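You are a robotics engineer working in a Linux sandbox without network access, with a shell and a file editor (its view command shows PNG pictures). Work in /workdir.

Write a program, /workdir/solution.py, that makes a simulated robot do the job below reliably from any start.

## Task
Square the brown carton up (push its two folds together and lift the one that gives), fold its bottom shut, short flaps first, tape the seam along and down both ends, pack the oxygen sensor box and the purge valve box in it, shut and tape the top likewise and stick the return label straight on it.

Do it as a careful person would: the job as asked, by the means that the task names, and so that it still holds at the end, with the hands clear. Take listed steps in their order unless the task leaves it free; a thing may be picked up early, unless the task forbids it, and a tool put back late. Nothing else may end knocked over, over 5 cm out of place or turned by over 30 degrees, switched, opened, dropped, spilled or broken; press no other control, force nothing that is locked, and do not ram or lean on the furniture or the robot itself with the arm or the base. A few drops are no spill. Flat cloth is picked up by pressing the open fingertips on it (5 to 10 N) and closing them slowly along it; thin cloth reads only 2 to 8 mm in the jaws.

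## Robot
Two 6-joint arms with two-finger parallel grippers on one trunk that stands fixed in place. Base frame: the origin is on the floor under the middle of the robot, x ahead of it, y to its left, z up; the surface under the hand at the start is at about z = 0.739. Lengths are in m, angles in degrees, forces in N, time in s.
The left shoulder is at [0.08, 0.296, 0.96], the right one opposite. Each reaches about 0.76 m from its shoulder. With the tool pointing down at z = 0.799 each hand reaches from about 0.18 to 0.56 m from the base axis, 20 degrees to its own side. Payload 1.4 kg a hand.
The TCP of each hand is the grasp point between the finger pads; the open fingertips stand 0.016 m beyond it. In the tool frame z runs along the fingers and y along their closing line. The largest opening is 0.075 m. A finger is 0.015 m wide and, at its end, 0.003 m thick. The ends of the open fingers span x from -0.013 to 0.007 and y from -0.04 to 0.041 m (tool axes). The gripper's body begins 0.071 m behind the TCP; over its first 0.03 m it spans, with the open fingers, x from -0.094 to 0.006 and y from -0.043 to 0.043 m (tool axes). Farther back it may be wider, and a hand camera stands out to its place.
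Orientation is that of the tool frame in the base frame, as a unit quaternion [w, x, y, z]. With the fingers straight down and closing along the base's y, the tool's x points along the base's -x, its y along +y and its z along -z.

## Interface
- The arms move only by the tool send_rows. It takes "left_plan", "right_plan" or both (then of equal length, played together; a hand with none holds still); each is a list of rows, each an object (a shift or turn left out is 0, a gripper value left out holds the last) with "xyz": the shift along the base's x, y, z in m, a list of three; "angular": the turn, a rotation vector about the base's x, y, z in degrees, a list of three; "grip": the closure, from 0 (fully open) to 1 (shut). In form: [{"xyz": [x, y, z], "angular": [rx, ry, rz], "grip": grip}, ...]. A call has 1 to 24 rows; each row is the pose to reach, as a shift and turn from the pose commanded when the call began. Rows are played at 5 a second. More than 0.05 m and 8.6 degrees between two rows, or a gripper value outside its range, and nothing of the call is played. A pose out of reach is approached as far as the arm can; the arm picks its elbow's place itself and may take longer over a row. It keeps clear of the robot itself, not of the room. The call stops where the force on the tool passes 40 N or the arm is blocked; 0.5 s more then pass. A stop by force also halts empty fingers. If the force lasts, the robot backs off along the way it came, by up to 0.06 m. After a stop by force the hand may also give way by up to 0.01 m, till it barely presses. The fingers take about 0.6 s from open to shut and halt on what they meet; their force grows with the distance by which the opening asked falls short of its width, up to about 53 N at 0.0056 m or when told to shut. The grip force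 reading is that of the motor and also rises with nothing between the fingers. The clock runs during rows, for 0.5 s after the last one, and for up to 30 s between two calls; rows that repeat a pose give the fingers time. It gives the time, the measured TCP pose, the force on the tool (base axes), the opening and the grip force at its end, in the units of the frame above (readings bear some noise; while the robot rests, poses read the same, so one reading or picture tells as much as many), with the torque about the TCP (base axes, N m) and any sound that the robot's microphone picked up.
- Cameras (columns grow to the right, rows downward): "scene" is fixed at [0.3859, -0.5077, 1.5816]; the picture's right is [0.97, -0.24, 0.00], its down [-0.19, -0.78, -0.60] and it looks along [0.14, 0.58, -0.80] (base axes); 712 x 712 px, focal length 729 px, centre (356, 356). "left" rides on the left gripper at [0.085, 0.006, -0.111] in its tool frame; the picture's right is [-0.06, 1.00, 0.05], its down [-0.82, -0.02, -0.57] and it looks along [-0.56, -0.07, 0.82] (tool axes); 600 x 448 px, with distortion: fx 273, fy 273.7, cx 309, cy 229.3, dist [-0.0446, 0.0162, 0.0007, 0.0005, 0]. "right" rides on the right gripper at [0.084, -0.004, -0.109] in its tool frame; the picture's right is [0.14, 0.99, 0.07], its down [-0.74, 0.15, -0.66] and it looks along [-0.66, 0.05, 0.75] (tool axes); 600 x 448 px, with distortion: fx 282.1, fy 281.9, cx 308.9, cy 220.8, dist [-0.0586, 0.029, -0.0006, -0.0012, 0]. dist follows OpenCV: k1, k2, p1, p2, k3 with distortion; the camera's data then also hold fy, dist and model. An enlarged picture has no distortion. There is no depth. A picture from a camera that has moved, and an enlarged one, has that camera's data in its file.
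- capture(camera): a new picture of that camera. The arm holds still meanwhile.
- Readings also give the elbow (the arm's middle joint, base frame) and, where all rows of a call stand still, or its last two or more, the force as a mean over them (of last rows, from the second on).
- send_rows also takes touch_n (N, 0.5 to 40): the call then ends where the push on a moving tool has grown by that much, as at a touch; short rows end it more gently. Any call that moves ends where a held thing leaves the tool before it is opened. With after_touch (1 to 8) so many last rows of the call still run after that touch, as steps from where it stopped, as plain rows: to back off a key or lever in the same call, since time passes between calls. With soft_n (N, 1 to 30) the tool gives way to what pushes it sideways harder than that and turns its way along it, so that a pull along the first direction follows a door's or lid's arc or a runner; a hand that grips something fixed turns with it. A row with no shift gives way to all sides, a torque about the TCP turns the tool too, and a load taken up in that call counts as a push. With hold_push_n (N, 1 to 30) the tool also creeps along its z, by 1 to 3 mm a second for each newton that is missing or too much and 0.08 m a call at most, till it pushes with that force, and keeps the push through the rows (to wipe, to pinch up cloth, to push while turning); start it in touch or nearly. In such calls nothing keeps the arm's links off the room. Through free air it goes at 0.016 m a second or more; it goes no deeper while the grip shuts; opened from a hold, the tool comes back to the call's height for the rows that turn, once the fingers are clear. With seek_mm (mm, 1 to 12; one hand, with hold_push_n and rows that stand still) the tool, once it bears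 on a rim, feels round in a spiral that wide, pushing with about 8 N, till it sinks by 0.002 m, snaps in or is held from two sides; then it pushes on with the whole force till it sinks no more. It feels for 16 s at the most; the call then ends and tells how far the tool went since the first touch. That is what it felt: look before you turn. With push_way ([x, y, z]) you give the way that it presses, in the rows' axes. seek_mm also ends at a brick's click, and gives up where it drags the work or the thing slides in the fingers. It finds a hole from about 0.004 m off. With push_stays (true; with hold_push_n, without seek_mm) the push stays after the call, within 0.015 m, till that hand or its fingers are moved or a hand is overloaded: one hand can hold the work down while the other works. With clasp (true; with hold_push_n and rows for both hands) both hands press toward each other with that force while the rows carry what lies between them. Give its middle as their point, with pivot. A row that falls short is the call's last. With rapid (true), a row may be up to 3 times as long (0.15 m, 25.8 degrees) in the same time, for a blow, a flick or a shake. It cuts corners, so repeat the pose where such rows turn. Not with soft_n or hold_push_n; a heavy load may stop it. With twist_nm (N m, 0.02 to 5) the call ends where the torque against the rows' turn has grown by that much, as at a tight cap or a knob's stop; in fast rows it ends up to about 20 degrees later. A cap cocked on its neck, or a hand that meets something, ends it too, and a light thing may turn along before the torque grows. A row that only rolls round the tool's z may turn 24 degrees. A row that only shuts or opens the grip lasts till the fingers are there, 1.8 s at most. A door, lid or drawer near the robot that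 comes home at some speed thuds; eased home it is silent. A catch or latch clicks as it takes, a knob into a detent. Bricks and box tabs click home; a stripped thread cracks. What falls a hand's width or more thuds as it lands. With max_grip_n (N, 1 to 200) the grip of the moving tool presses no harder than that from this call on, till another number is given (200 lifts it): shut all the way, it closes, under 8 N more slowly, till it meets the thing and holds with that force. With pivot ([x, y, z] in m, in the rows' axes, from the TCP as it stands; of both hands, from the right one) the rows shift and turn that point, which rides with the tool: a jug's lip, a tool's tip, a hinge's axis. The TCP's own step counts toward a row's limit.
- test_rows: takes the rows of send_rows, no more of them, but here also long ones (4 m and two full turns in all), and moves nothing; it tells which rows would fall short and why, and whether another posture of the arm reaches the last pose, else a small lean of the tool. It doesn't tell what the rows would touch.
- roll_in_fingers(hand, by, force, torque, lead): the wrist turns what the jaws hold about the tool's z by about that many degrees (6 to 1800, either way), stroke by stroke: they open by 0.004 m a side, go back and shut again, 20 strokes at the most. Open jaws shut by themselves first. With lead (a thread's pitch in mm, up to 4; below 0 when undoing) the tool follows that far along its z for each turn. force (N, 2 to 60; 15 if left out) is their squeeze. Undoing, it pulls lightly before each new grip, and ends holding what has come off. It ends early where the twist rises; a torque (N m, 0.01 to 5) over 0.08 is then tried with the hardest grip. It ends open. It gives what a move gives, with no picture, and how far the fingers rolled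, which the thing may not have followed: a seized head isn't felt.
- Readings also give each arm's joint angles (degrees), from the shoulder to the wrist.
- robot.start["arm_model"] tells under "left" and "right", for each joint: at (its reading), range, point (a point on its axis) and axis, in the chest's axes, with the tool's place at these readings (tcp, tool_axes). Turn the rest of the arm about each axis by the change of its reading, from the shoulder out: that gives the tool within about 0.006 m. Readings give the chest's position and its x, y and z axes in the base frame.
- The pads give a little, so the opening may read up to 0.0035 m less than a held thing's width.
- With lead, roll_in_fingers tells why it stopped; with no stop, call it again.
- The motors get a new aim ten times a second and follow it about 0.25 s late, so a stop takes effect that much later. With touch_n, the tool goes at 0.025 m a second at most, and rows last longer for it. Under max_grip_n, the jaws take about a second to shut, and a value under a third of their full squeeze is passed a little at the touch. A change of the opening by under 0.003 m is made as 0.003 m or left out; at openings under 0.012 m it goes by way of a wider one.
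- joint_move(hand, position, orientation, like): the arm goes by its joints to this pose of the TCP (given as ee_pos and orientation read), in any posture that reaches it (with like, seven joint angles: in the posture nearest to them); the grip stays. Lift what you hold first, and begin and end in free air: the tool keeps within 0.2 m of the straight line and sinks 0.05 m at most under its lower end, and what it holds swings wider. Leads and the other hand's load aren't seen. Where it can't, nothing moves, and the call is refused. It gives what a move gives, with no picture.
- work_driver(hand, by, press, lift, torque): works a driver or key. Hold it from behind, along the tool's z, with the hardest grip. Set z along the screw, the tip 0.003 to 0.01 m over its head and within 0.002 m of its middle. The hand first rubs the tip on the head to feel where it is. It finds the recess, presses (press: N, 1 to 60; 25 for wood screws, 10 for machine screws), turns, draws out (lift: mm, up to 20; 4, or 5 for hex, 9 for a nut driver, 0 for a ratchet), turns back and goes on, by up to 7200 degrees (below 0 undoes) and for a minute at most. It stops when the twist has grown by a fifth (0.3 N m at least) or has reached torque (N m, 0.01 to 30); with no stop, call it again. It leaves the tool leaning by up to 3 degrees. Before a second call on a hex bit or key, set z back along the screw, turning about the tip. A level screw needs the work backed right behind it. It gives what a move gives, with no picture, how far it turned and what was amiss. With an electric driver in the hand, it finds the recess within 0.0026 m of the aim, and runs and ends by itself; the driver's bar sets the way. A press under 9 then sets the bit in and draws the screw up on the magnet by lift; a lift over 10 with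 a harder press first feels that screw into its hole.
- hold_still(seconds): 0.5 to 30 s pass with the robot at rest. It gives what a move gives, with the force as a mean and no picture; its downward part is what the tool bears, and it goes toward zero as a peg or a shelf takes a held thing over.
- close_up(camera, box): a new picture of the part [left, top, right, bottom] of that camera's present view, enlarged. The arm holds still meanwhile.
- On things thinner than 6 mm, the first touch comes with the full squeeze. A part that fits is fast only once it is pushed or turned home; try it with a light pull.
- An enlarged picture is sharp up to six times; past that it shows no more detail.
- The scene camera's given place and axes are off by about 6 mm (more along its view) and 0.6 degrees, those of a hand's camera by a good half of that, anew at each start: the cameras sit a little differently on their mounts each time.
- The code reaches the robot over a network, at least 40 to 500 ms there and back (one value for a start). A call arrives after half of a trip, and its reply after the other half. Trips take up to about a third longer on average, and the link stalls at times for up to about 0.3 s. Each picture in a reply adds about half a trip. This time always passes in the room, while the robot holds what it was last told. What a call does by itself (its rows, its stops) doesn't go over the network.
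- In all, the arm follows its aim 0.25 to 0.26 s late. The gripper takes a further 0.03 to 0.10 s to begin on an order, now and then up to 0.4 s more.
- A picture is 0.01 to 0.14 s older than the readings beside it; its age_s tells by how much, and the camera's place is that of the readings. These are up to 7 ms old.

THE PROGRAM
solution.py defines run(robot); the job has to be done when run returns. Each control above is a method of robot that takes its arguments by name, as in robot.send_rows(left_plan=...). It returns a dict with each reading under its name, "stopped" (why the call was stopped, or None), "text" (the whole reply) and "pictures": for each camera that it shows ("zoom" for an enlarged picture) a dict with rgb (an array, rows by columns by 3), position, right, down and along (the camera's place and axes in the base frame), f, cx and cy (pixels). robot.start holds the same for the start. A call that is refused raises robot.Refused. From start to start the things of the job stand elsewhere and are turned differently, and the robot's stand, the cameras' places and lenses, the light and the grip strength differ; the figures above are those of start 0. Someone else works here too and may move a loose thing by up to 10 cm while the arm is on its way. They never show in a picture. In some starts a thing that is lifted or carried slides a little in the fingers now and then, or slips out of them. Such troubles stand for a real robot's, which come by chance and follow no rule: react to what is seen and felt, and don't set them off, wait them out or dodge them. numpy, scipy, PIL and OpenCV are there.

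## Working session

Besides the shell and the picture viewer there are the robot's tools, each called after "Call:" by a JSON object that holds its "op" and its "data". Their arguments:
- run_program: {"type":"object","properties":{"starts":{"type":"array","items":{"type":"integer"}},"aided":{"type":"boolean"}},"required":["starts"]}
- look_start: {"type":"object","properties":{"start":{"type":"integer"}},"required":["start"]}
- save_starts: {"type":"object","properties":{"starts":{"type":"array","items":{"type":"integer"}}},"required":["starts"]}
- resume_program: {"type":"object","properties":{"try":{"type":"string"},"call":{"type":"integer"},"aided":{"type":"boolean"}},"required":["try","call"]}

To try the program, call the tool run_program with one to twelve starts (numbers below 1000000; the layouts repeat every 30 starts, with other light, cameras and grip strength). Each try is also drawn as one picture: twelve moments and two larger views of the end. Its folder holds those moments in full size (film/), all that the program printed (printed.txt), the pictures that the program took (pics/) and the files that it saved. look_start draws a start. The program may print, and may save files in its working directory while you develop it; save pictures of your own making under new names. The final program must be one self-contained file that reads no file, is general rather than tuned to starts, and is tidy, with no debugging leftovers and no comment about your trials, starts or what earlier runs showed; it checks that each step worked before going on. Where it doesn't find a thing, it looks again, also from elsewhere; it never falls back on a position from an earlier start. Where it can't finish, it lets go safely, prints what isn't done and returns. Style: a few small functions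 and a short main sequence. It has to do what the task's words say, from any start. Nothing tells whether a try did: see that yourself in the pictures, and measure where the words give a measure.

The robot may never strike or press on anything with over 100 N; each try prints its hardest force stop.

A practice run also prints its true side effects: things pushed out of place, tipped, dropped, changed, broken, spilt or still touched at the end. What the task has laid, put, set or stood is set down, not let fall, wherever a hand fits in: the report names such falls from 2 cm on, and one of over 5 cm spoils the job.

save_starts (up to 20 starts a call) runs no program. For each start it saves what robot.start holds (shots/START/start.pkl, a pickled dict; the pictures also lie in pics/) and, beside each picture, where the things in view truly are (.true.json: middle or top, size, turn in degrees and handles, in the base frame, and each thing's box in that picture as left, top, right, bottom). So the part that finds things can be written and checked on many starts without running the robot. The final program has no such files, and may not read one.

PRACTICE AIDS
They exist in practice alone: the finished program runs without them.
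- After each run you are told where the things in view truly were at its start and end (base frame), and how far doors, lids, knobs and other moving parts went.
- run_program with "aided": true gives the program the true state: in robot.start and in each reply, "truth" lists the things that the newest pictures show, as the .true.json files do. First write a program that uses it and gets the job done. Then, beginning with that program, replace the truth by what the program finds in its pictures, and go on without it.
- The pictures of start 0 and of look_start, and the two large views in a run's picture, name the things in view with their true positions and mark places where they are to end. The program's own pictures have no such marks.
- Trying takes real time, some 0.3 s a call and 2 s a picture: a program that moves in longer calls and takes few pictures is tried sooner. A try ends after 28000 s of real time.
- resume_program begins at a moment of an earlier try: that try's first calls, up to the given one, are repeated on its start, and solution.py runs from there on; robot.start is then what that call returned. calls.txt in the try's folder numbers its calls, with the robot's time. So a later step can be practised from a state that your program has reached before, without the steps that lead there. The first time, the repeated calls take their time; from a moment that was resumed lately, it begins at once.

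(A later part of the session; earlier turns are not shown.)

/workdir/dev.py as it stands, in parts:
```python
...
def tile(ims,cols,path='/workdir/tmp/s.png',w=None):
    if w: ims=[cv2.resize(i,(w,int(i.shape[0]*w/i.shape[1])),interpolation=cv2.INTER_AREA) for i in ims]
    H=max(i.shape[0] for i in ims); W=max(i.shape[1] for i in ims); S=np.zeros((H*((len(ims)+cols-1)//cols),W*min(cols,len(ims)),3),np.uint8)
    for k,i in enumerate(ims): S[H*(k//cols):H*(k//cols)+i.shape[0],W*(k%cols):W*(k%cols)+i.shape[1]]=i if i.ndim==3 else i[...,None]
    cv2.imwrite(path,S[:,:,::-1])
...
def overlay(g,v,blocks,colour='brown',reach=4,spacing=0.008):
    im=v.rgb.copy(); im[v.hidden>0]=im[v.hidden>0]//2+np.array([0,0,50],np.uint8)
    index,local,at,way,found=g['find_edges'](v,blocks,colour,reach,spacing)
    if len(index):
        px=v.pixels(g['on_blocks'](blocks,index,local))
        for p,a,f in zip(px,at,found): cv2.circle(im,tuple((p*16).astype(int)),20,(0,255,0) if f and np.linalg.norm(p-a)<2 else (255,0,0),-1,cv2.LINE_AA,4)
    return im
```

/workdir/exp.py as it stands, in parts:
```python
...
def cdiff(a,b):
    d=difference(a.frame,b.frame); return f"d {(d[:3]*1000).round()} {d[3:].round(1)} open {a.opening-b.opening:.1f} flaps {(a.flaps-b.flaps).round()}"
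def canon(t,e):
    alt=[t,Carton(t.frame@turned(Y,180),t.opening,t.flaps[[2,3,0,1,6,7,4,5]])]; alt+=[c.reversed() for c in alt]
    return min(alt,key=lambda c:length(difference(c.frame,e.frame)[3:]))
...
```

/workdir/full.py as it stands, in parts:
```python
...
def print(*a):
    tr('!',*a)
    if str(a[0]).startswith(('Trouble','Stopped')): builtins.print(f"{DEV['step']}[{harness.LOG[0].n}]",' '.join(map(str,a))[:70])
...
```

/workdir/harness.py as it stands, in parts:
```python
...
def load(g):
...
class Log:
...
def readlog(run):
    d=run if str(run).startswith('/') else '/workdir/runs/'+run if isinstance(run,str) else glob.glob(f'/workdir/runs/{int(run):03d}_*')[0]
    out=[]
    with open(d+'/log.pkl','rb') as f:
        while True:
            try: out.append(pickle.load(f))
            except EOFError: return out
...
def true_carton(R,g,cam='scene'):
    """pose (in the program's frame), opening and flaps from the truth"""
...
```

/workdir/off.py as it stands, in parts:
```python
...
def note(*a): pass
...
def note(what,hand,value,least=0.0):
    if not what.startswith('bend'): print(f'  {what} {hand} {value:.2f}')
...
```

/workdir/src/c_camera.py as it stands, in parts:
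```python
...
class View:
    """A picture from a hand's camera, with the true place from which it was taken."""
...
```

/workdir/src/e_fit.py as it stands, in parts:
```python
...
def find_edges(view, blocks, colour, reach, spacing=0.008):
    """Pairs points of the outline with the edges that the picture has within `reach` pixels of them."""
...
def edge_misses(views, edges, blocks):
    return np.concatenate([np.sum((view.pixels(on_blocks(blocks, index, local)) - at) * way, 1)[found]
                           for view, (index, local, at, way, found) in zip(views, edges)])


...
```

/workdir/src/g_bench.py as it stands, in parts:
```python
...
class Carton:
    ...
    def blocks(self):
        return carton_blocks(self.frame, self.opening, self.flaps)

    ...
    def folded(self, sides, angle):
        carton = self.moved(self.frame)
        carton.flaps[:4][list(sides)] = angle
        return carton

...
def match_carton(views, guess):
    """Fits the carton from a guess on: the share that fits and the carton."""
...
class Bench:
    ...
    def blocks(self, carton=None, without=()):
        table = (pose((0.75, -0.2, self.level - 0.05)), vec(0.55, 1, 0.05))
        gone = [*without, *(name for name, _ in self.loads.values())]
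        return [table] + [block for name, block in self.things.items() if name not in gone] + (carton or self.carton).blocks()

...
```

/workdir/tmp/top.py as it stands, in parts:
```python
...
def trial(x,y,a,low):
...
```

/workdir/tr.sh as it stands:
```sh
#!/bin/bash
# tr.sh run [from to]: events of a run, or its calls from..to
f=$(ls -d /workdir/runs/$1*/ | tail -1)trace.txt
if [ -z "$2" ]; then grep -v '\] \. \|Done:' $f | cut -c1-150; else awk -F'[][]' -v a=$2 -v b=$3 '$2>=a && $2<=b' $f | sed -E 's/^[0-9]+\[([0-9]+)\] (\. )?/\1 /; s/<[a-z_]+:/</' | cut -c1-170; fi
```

```bash
cd /workdir && ./tr.sh 087_start5 | awk -F'[][]' '$2>200 && $2<400' | cut -c1-120; ./tr.sh 087_start5 255 372 | grep -v "go:105\|[13579] bend" | cut -c1-150
```

```text
4[215] cost way<approach right 12/13  spare 2  1.25
4[248] seen 0.76 off 1 -1 0, 0 0 0 op 88 fl -1 114 -1 114 / 87 fl 0 106 0 90
5[248] STEP shutting and taping the bottom
5[248] cost plan_brace [-0.88  0.44] 0.80
5[297] found gun 0.89 gun off 0 0 0, 1 tilt 0
5[335] seen 0.74 off 3 -2 0, 0 0 0 op 88 fl 53 103 52 104 / 90 fl 90 90 90 90
6[340] STEP turning the carton over
6[356] seen 0.53 off -1 4 0, 0 0 0 op 89 fl 1 0 0 0 / 90 fl 0 -10 0 0
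6[371] seen 0.68 off 0 -1 1, 0 0 0 op 90 fl 1 2 0 1 / 90 fl 0 -10 0 0
6[398] ! Trouble: the carton is not to be seen
255 fold_braced:83<123 off -1 1 0, 0 0 0 op 88 fl -1 104 0 104 | 1 -1 -2 F 3 -3 2 ; -1 0 0 F -2 -1 0 
256 bend:49<84 off -1 1 0, 0 0 0 op 88 fl 4 104 0 104 | -1 -3 -2 F 4 -2 3 ; 1 -1 2 F -3 -2 0 
258 bend:49<84 off -3 2 1, 0 0 0 op 88 fl 14 104 0 104 | -6 -5 -1 F 1 4 1 ; 3 -1 3 F -6 -4 0 
260 bend:49<84 off 3 6 4, -2 2 0 op 88 fl 14 104 3 104 | 1 2 -1 F 8 3 5 ; -2 -3 -6 F -6 -6 1 
262 bend:49<84 off 10 9 3, -1 2 1 op 88 fl 17 104 5 104 | 12 11 -1 F 8 4 4 ; -9 -7 -18 F -7 -6 2 
264 bend:49<84 off 3 4 0, 0 0 1 op 88 fl 36 104 3 104 | 9 9 -1 F 8 3 2 ; -10 -7 -21 F -6 -6 2 
266 bend:49<84 off 3 4 0, 0 0 1 op 88 fl 55 104 3 104 | 10 10 -2 F 2 4 0 ; -12 -6 -20 F -4 -3 7 
268 bend:49<84 off 2 2 0, 0 0 1 op 88 fl 74 104 3 104 | 9 9 -1 F 2 3 2 ; -10 -3 -15 F -2 -1 6 
270 fold_braced:85<123 off -4 -4 0, 0 0 0 op 88 fl 91 104 0 104 | 5 4 -2 F -4 4 -1 ; -16 -7 -29 F -2 0 22 
271 fold_braced:86<123 off -4 -4 0, 0 0 0 op 88 fl 91 104 0 104 | 5 4 -2 F 0 -1 0 ; -16 -7 -29 F -1 2 20 
272 fold_braced:87<123 off -4 -4 0, 0 0 0 op 88 fl 91 104 0 104 | 0 1 0 F -6 3 -4 ; -16 -7 -29 F -2 1 22 
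274 approach:32<89 off -4 -4 0, 0 0 0 op 88 fl 91 104 0 104 | 1 1 -2 F 10 -2 2 ; -16 -7 -29 F 0 2 21 
275 fold_braced:90<123 off -4 -4 0, 0 0 0 op 88 fl 91 104 0 104 | 1 1 0 F 8 -3 2 ; -16 -7 -29 F -2 1 21 
276 bend:49<91 off -4 -3 0, 0 0 0 op 88 fl 91 104 4 104 | -5 -2 -2 F 8 -1 3 ; -16 -7 -29 F -1 1 21 
278 bend:49<91 off -4 -4 -1, 0 0 0 op 88 fl 91 104 13 104 | -8 -3 -4 F 11 2 2 ; -17 -7 -30 F -2 -1 22 
280 bend:49<91 off -5 -4 -1, 0 0 0 op 88 fl 91 104 23 104 | -2 3 -2 F 8 3 5 ; -17 -7 -30 F -4 -2 24 
282 bend:49<91 off -5 -4 -1, 0 0 0 op 88 fl 91 104 44 104 | 4 5 -7 F 7 2 6 ; -17 -7 -30 F -3 -2 23 
284 bend:49<91 off -5 -5 -1, 0 0 0 op 88 fl 91 104 66 104 | 12 7 -7 F 7 0 5 ; -18 -7 -30 F -3 -2 23 
286 bend:49<91 off -5 -4 -1, 0 0 0 op 88 fl 91 104 91 104 | -2 5 -10 F 6 -3 6 ; -18 -7 -30 F -2 0 22 
288 bend:49<91 off -5 -4 -1, 0 0 0 op 88 fl 91 104 91 104 | -12 4 -14 F -4 1 5 ; -17 -7 -29 F -2 2 21 
290 fold_long_flaps:126<110 off -5 -4 -1, 0 0 0 op 88 fl 91 104 91 104 | -2 2 -4 F 1 1 7 ; -17 -7 -30 F -1 1 22 
291 fold_long_flaps:127<110 off -5 -4 -1, 0 0 0 op 88 fl 91 104 91 104 | 0 3 -2 F 2 0 8 ; -17 -7 -29 F -1 1 22 
292 fold_long_flaps:128<110 off 2 2 0, 0 0 0 op 88 fl 91 104 90 104 | 6 8 -4 F 2 1 13 ; -5 -4 -6 F -2 -4 3 
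293 fold_long_flaps:129<110 off -40 -37 0, 0 0 -2 op 88 fl 88 104 90 104 | -30 -26 -2 F -3 -5 12 ; -8 -8 -31 F 8 6 -10 
294 fold_long_flaps:130<110 off -41 -37 0, 0 0 -3 op 88 fl 88 104 91 104 | -33 -24 -6 F -4 -5 21 ; -8 -8 -31 F 8 5 -10 
297 found gun 0.89 gun off 0 0 0, 1 tilt 0
298 reach_for:168<22 off -20 -42 -1, 0 0 -3 op 92 fl 54 104 91 105 | -6 -8 -8 F 0 -2 20 ; -2 0 3 F 0 1 1 
299 take:174<24 off -20 -42 -1, 0 0 -3 op 92 fl 54 104 91 105 | -6 -8 -8 F 0 -3 19 ; -2 1 0 F 0 -1 2 gun off 1 0 1, -0 tilt 0 
300 take_gun:27<111 off -20 -42 -1, 0 0 -3 op 92 fl 54 104 91 105 | -7 -8 -8 F -1 -2 20 ; 1 -2 5 F 0 1 -6 gun off 1 0 0, -0 tilt 1 
303 roll:84<88 off -20 -42 -1, 0 0 -3 op 92 fl 54 104 91 105 | -6 -8 -8 F 0 -2 21 ; 15 -12 7 F 4 -1 -3 gun off 0 1 -2, -82 tilt 90 
304 roll:84<89 off -20 -42 -1, 0 0 -3 op 92 fl 54 104 91 105 | -7 -7 -8 F -1 -1 21 ; 15 -10 6 F 8 -7 -3 gun off 0 2 -1, -83 tilt 91 
305 roll:84<90 off -20 -41 -1, 0 0 -3 op 92 fl 54 104 91 105 | -7 -7 -7 F 0 -1 21 ; 13 -9 2 F 4 -6 -7 gun off 1 2 -1, -83 tilt 90 
306 roll:84<91 off -20 -41 -1, 0 0 -3 op 92 fl 54 104 91 105 | -7 -7 -7 F -1 -2 19 ; 12 -9 5 F -1 -2 -8 gun off 1 2 -2, -82 tilt 90 
307 roll:84<92 off -20 -41 -1, 0 0 -3 op 92 fl 54 104 91 105 | -7 -7 -7 F 0 -2 20 ; -1 4 5 F 4 0 -2 gun off 2 1 -2, 85 tilt 90 
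308 roll:84<93 off -20 -41 -1, 0 0 -3 op 92 fl 54 104 91 105 | -6 -7 -7 F 0 -3 20 ; -5 1 -3 F 2 -1 3 gun off 1 0 -2, 85 tilt 88 
309 roll:84<94 off -20 -41 -1, 0 0 -3 op 92 fl 54 104 91 105 | -6 -7 -7 F 0 -2 20 ; 1 -3 -1 F 2 0 3 gun off 0 1 -2, 80 tilt 89 
310 hold_beside_seam:70<96 off -21 -42 0, 0 0 -3 op 92 fl 54 104 91 105 | -3 -3 -3 F 2 -2 0 ; 1 -3 -1 F 1 0 2 gun off 1 1 -2, 80 tilt 89 
311 hold_beside_seam:71<96 off -22 -43 0, 0 0 -3 op 92 fl 54 104 91 104 | 1 0 0 F 2 -2 1 ; 0 -3 -1 F 2 0 4 gun off 1 1 -2, 80 tilt 89 
313 hold_beside_seam:73<96 off -22 -43 0, 0 0 -2 op 92 fl 54 104 90 104 | -1 0 1 F -2 1 1 ; 0 -3 -1 F 2 -1 4 gun off 1 1 -2, 80 tilt 89 
314 hold_beside_seam:74<96 off -22 -43 0, 0 0 -3 op 92 fl 54 104 90 104 | -60 50 -108 F -2 0 1 ; 0 -3 -1 F 2 0 4 gun off 1 1 -2, 80 tilt 89 
315 roll:84<97 off -37 -37 8, -3 -5 -2 op 92 fl 54 104 88 104 | -61 51 -110 F -1 0 0 ; -4 3 -1 F 0 -1 2 gun off 0 1 -2, 75 tilt 89 
316 roll:84<98 off -24 -45 0, 0 0 0 op 90 fl 53 103 60 104 | -61 51 -110 F -1 0 1 ; 1 6 6 F -1 -1 -3 gun off 0 1 -2, 75 tilt 90 
317 roll:84<99 off -27 -45 0, 0 0 1 op 90 fl 53 103 54 104 | -61 51 -110 F 0 0 1 ; -1 1 2 F 1 -1 -3 gun off 1 3 -1, 35 tilt 89 
318 roll:84<100 off -14 -59 0, 0 0 -1 op 88 fl 53 103 53 104 | -61 51 -110 F -2 1 1 ; 11 -52 16 F 0 -1 -3 gun off 1 3 -1, 27 tilt 87 
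319 roll:84<101 off -12 -58 0, 0 0 -1 op 88 fl 53 103 53 104 | -61 51 -110 F 0 0 0 ; 18 -56 49 F -2 2 6 gun off 1 5 -1, 23 tilt 89 
320 roll:84<102 off -3 -65 0, 0 0 -3 op 88 fl 53 103 52 104 | -61 51 -110 F -1 0 1 ; 11 -34 2 F 0 4 -4 gun off 1 3 -1, 53 tilt 87 
321 roll:84<103 off -3 -65 0, 0 0 -3 op 88 fl 53 103 52 104 | -61 51 -110 F 0 0 1 ; -2 2 1 F -1 -4 -4 gun off 1 2 -2, 51 tilt 89 
322 withdraw:112<104 off -3 -65 0, 0 0 -3 op 88 fl 53 103 52 104 | -5 2 -16 F 0 0 -2 ; -2 2 1 F 0 -2 -4 gun off 1 2 -2, 51 tilt 89 
323 withdraw:113<104 off -3 -65 0, 0 0 -3 op 88 fl 53 103 52 104 | 0 -1 0 F 3 0 -1 ; -2 2 1 F 0 -3 -4 gun off 1 2 -2, 51 tilt 89 
325 roll:84<105 off -3 -65 0, 0 0 -3 op 88 fl 53 103 52 104 | 2 1 0 F 1 0 -1 ; -1 0 0 F 0 1 -6 gun off 1 2 -2, 50 tilt 89 
328 put_gun:34<112 off -4 -68 0, 0 0 -3 op 88 fl 53 103 52 104 | 2 1 0 F 0 -1 -1 ; -1 -3 4 F 0 0 -4 gun off 2 -1 1, -0 tilt 0 
329 release:182<35 off -4 -68 0, 0 0 -3 op 88 fl 53 103 52 104 | 2 1 0 F 1 0 -1 ; -2 0 -1 F -3 4 0 
330 release:183<35 off -4 -68 0, 0 0 -3 op 88 fl 53 103 52 104 | 2 1 0 F 1 -2 -1 ; -2 -1 0 F 0 0 0 
331 put_gun:36<112 off -4 -67 0, 0 0 -3 op 88 fl 53 103 52 104 | 2 1 0 F 0 0 0 ; 2 -2 1 F 4 -3 -1 
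335 seen 0.74 off 3 -2 0, 0 0 0 op 88 fl 53 103 52 104 / 90 fl 90 90 90 90
340 ! Done: shutting and taping the bottom
340 STEP turning the carton over
345 carry_carton:33<99 off 2 -2 0, 0 0 0 op 92 fl 1 0 0 0 | -1 2 0 F -2 5 2 ; 2 -2 0 F 5 -6 -1 
346 carry_carton:34<99 off 2 -2 0, 0 0 0 op 92 fl 1 0 0 0 | -1 1 0 F -7 9 2 ; 1 -1 3 F 6 -7 -2 
347 carry_carton:35<99 off -30 -16 1, -39 60 2 op 92 fl 1 0 0 0 | -1 5 -12 F -6 8 -4 ; -1 1 -2 F 8 -9 -1 
348 carry_carton:36<99 off -43 -17 -48, 58 -69 4 op 88 fl 53 102 51 102 | -15 -20 7 F -3 0 1 ; -8 18 7 F 0 0 0 
349 carry_carton:37<99 off -41 -15 -48, 58 -69 5 op 88 fl 53 102 51 102 | -15 -20 8 F 0 0 2 ; -3 20 37 F 0 -1 8 
350 carry_carton:38<99 off -38 -18 -47, -57 69 4 op 90 fl 1 0 0 0 | -1 -1 0 F -1 0 1 ; 0 11 37 F 2 1 9 
351 carry_carton:39<99 off -32 -40 -30, -49 73 9 op 88 fl 2 0 0 0 | 1 1 -2 F 2 -2 -1 ; 11 4 33 F 1 3 7 
356 seen 0.53 off -1 4 0, 0 0 0 op 89 fl 1 0 0 0 / 90 fl 0 -10 0 0
360 carry_carton:33<99 off 2 1 0, 0 0 0 op 88 fl 1 2 0 1 | 1 2 0 F -2 3 4 ; 1 -2 0 F 2 -4 -2 
361 carry_carton:34<99 off 21 24 3, -2 2 12 op 88 fl 1 18 0 4 | 8 -2 6 F -2 4 0 ; -7 7 4 F 2 -4 0 
362 carry_carton:35<99 off 31 24 0, 0 0 19 op 88 fl 1 2 0 1 | 17 -9 27 F 1 -1 -1 ; -16 17 5 F 3 -1 -1 
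363 carry_carton:36<99 off 117 155 1, 0 0 24 op 90 fl 1 2 0 1 | 11 -6 12 F -1 0 -1 ; -18 18 1 F 2 -2 -1 
364 carry_carton:37<99 off 117 156 1, 0 0 24 op 90 fl 1 2 0 1 | 11 -6 12 F 0 0 2 ; -20 18 1 F -4 1 2 
365 carry_carton:38<99 off 117 156 1, 0 0 24 op 90 fl 1 2 0 1 | 2 0 1 F 1 0 2 ; -5 3 0 F 1 -1 0 
366 carry_carton:39<99 off 117 156 1, 0 0 24 op 90 fl 1 2 0 1 | -1 0 0 F 1 -1 -1 ; -1 -1 2 F -5 2 3 
371 seen 0.68 off 0 -1 1, 0 0 0 op 90 fl 1 2 0 1 / 90 fl 0 -10 0 0
```

```bash
cd /workdir && cat > seen.py <<'E'
"""recorded looks at the carton: cases() -> tag, views, bench dict, guess, true carton"""
import os; os.environ['OMP_NUM_THREADS']=os.environ['OPENBLAS_NUM_THREADS']='1'
exec(open('/workdir/off.py').read())
import glob,re
def view_of(run,n):
    d,b,fresh=pickle.load(open(f'/workdir/runs/{run}/view_{n}.pkl','rb'))
    v=View.__new__(View); v.__dict__.update(d); v.maps={}; v.tones=np.log(cv2.GaussianBlur(v.rgb,(0,0),0.7).astype(np.float32)+60); return v,b,fresh
def cases(*runs):
    for run in runs:
        ns=sorted(int(f.split('_')[-1][:-4]) for f in glob.glob(f'/workdir/runs/{run}/view_*.pkl')); L=harness.readlog(run); R=types.SimpleNamespace(truth={})
        seen=[int(n) for n in re.findall(r'\[(\d+)\] seen',open(f'/workdir/runs/{run}/trace.txt').read())]
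        for l in L:
            harness.Log.note(R,l['reply']); R.mem=l['mem']
            if l['n'] in seen:
                vs=[view_of(run,n) for n in [n for n in ns if n<=l['n']][-2:]]; e=Carton(**vs[0][1]['carton'])
                yield f"{run}:{l['n']}",[v[0] for v in vs],vs[0][1],e,canon(Carton(*harness.true_carton(R,globals(),None)),e)
E
cat > tmp/t1.py <<'E'
exec(open('/workdir/seen.py').read())
def read_flaps(views, carton):
    def support(trial):
        return sum(np.sum(find_edges(view, trial.blocks(), "brown", 3)[4] - 0.45) for view in views)
    for side in (FRONT, BACK, LEFT, RIGHT):
        carton = max((carton.folded([side], a) for a in range(-6, 126, 4)), key=support)
    return carton
ims=[]
for tag,views,b,e,t in cases('085_start5','087_start5'):
    if t.opening<10: continue
    share,c=match_carton(views,e); t0=time.time(); f=read_flaps(views,c); dt=time.time()-t0; s2,c2=match_carton(views,f)
    print(tag,'%.2f %.2f'%(share,s2),t.flaps[:4].round(),f.flaps[:4].round(),cdiff(c2,t)[:50],'%.1f'%dt)
    if tag[-3:] in('248','335'): ims+=[dev.overlay(globals(),v,t.blocks()) for v in views]
dev.tile(ims,2)
E
python3 tmp/t1.py
```

```text
085_start5:141 0.41 0.49 [-3. 16. -1. 32.] [54. 30. 14.  2.] d [8. 0. 0.] [ 0.  -0.  -2.3] open 0.6 flaps [ 57. 3.3
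085_start5:178 0.54 0.69 [-2. 16. -1. 38.] [-2. 22.  2. 34.] d [-1.  0.  0.] [-0.  -0.1 -0.2] open 0.0 flaps [- 3.3
085_start5:250 0.16 0.16 [-2. 13. -1. 52.] [-6. 10.  2. 78.] d [ 71. -78.  -0.] [-0.   0.   5.4] open 0.5 flaps 3.2
087_start5:81 0.85 0.85 [ 0. -0.  0.  0.] [-2. -2.  2. -2.] d [-1.  0. -1.] [0. 0. 0.] open 0.0 flaps [-2. -2. 3.2
087_start5:93 0.48 0.70 [0. 1. 1. 0.] [-2. 10.  2. -2.] d [-2.  1.  0.] [ 0. -0. -0.] open 0.1 flaps [-2.  3.3
087_start5:130 0.55 0.70 [-1. 15.  0. 45.] [-6. 18.  2. 38.] d [-1.  1.  0.] [-0.1  0.  -0. ] open 0.1 flaps [- 3.2
087_start5:191 0.58 0.73 [-0. 41. -1. 45.] [ 2. 42. -2. 46.] d [-0.  0.  0.] [-0.   0.  -0.1] open -0.1 flaps [ 3.3
087_start5:248 0.76 0.81 [ -1. 114.  -1. 114.] [ -2. 114.   2. 114.] d [-1.  0.  0.] [ 0.1 -0.  -0.1] open 0.1 flaps [  3.3
087_start5:335 0.10 0.29 [ 53. 103.  52. 104.] [ 90. 114.  94.  90.] d [-6.  8.  0.] [ 0.   0.  -4.4] open 0.0 flaps [  3.3
087_start5:356 0.07 0.09 [ 1. -0.  0.  0.] [26. 26. -2. 42.] d [46. 66. -0.] [  0.   -0.1 -22.8] open 1.5 flaps 3.1
087_start5:371 0.08 0.09 [1. 2. 0. 1.] [94. 90. 98. 94.] d [-82. -21. -37.] [-57.1  70.3 -20.7] open 0.3 fl 3.2
```

View /workdir/tmp/s.png

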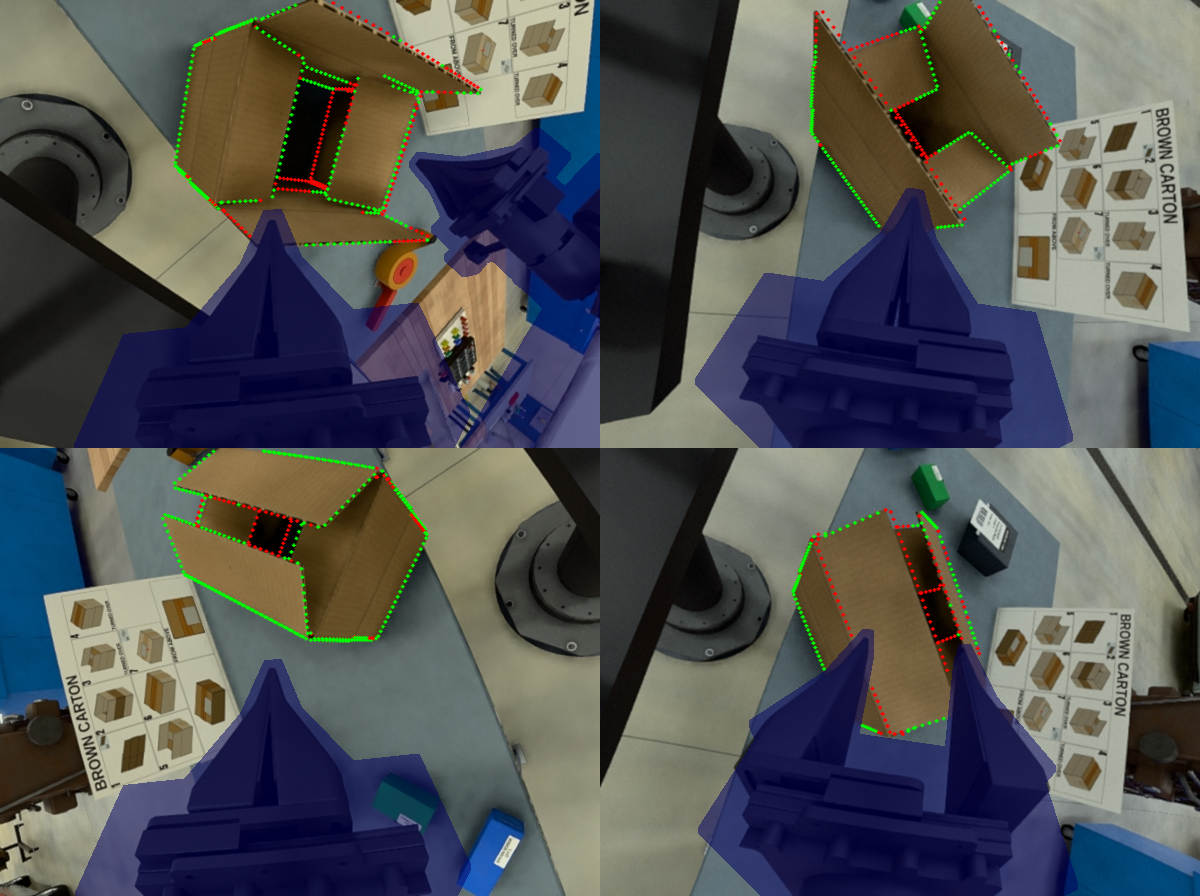

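```bash
cd /workdir && cat > tmp/t1.py <<'E'
exec(open('/workdir/seen.py').read())
A=np.arange(-6,126,4)
for tag,views,b,e,t in cases('085_start5','087_start5','087_start2'):
    if abs(t.frame[2,1])<0.9: continue
    c=match_carton(views,t)[1]; c.flaps=t.flaps.copy(); o=[]
    for side in range(4):
        S=[];
        for a in A:
            bl=c.folded([side],a).blocks(); E=[find_edges(v,bl,'brown',3) for v in views]; m=edge_misses(views,E,bl)
            S.append(np.sum(1/(1+(m/2)**2))-0.35*sum(len(x[0]) for x in E))
        S=np.array(S); k=S.argmax(); near=abs(A-t.flaps[side])<=4; far=abs(A-t.flaps[side])>12
        o.append('%3.0f>%3d (%2.0f|%3.0f)'%(t.flaps[side],A[k],S[k]-S[near].max(),S[near].max()-S[far].max()))
    print(tag[2:3],tag[9:],*o)
E
python3 tmp/t1.py; ./tr.sh 087_start5 240 256 | cut -c1-90
```

```text
5 5:141  -3> -6 ( 0| 34)  16> 18 ( 0| 12)  -1>  2 ( 0| 39)  32> 34 ( 0| 19)
5 5:178  -2> -6 ( 5| 15)  16> 18 ( 0| 11)  -1>  2 ( 0| 70)  38> 34 ( 0| 19)
5 5:250  -2> -2 ( 0| 18)  13> 14 ( 0| 16)  -1>  2 ( 0| 49)  52> 50 ( 0|  1)
7 5:93   0> -2 ( 0| 35)   1>  6 ( 3| -2)   1>  2 ( 0| 36)   0> -2 ( 0| 37)
7 5:130  -1> -6 (10| 21)  15> 18 ( 0| 18)   0>  2 ( 0| 62)  45> 38 ( 9|  6)
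7 5:191  -0> -6 ( 0| 31)  41> 42 ( 0| 24)  -1>  2 ( 0| 64)  45> 38 ( 7|  8)
7 5:248  -1> -2 ( 0| 39) 114>114 ( 0| 33)  -1>  2 ( 0| 36) 114>114 ( 0| 26)
7 5:335  53> 54 ( 0| 28) 103> 86 ( 0| -0)  52> 54 ( 0|  9) 104>106 ( 0|  2)
7 2:192  -0>  2 ( 0| 46)  -0> -2 ( 0| 24)   1> -2 ( 0| 30)   0> -2 ( 0| 32)
240 bend:49<103 off -1 5 0, 0 0 0 op 88 fl -2 167 -1 157 | -7 6 -1 F 3 -2 2 ; -1 -7 -3 F 1
241 fold_short_flaps:104 off 7 4 0, 0 0 -3 op 87 fl -1 170 -1 172 | 2 -3 -4 F 1 -2 1 ; -1 
242 fold_short_flaps:106 off 7 4 0, 0 0 -3 op 87 fl -1 170 -1 172 | 2 -3 -4 F 4 -3 1 ; -1 
243 fold_short_flaps:107 off 4 9 0, 0 0 -6 op 88 fl -1 114 -1 114 | 2 1 -1 F 3 -1 -1 ; -2 
244 go:105<127 off 4 9 0, 0 0 -6 op 88 fl -1 114 -1 114 | 0 1 0 F 2 0 1 ; -2 -1 0 F 0 0 -2
246 go:105<127 off 4 9 0, 0 0 -6 op 88 fl -1 114 -1 114 | 0 1 0 F -1 2 -2 ; 0 19 -71 F 0 1
247 go:105<127 off 4 9 0, 0 0 -6 op 88 fl -1 114 -1 114 | 0 1 0 F 0 1 -1 ; 0 -1 0 F 0 0 -1
248 seen 0.76 off 1 -1 0, 0 0 0 op 88 fl -1 114 -1 114 / 87 fl 0 106 0 90
248 ! Done: folding the bottom's short flaps
248 STEP shutting and taping the bottom
248 cost plan_brace [-0.88  0.44] 0.80
249 go:105<31 off 1 -1 0, 0 0 0 op 88 fl -1 114 -1 114 | 0 1 0 F 0 1 -2 ; 0 0 0 F -1 0 0 
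250 approach:32<78 off 1 -1 0, 0 0 0 op 88 fl -1 114 -1 114 | 0 1 0 F 0 2 -2 ; -2 -1 1 F 1
251 go:105<79 off 1 -1 0, 0 0 0 op 88 fl -1 114 -1 114 | 0 1 0 F -6 3 -2 ; -2 -1 1 F 1 -1 
252 fold_braced:80<123 off 1 -1 0, 0 0 0 op 88 fl -1 114 -1 114 | 1 0 0 F 6 -3 2 ; -2 -1 1
253 fold_braced:81<123 off 1 -1 0, 0 0 0 op 88 fl -1 109 0 109 | 1 0 -2 F 3 -2 2 ; -2 -1 1
254 fold_braced:82<123 off -1 1 0, 0 0 0 op 88 fl -1 104 0 105 | 1 -1 -2 F 5 -3 4 ; -2 -1 
255 fold_braced:83<123 off -1 1 0, 0 0 0 op 88 fl -1 104 0 104 | 1 -1 -2 F 3 -3 2 ; -1 0 0
256 bend:49<84 off -1 1 0, 0 0 0 op 88 fl 4 104 0 104 | -1 -3 -2 F 4 -2 3 ; 1 -1 2 F -3 -2
```

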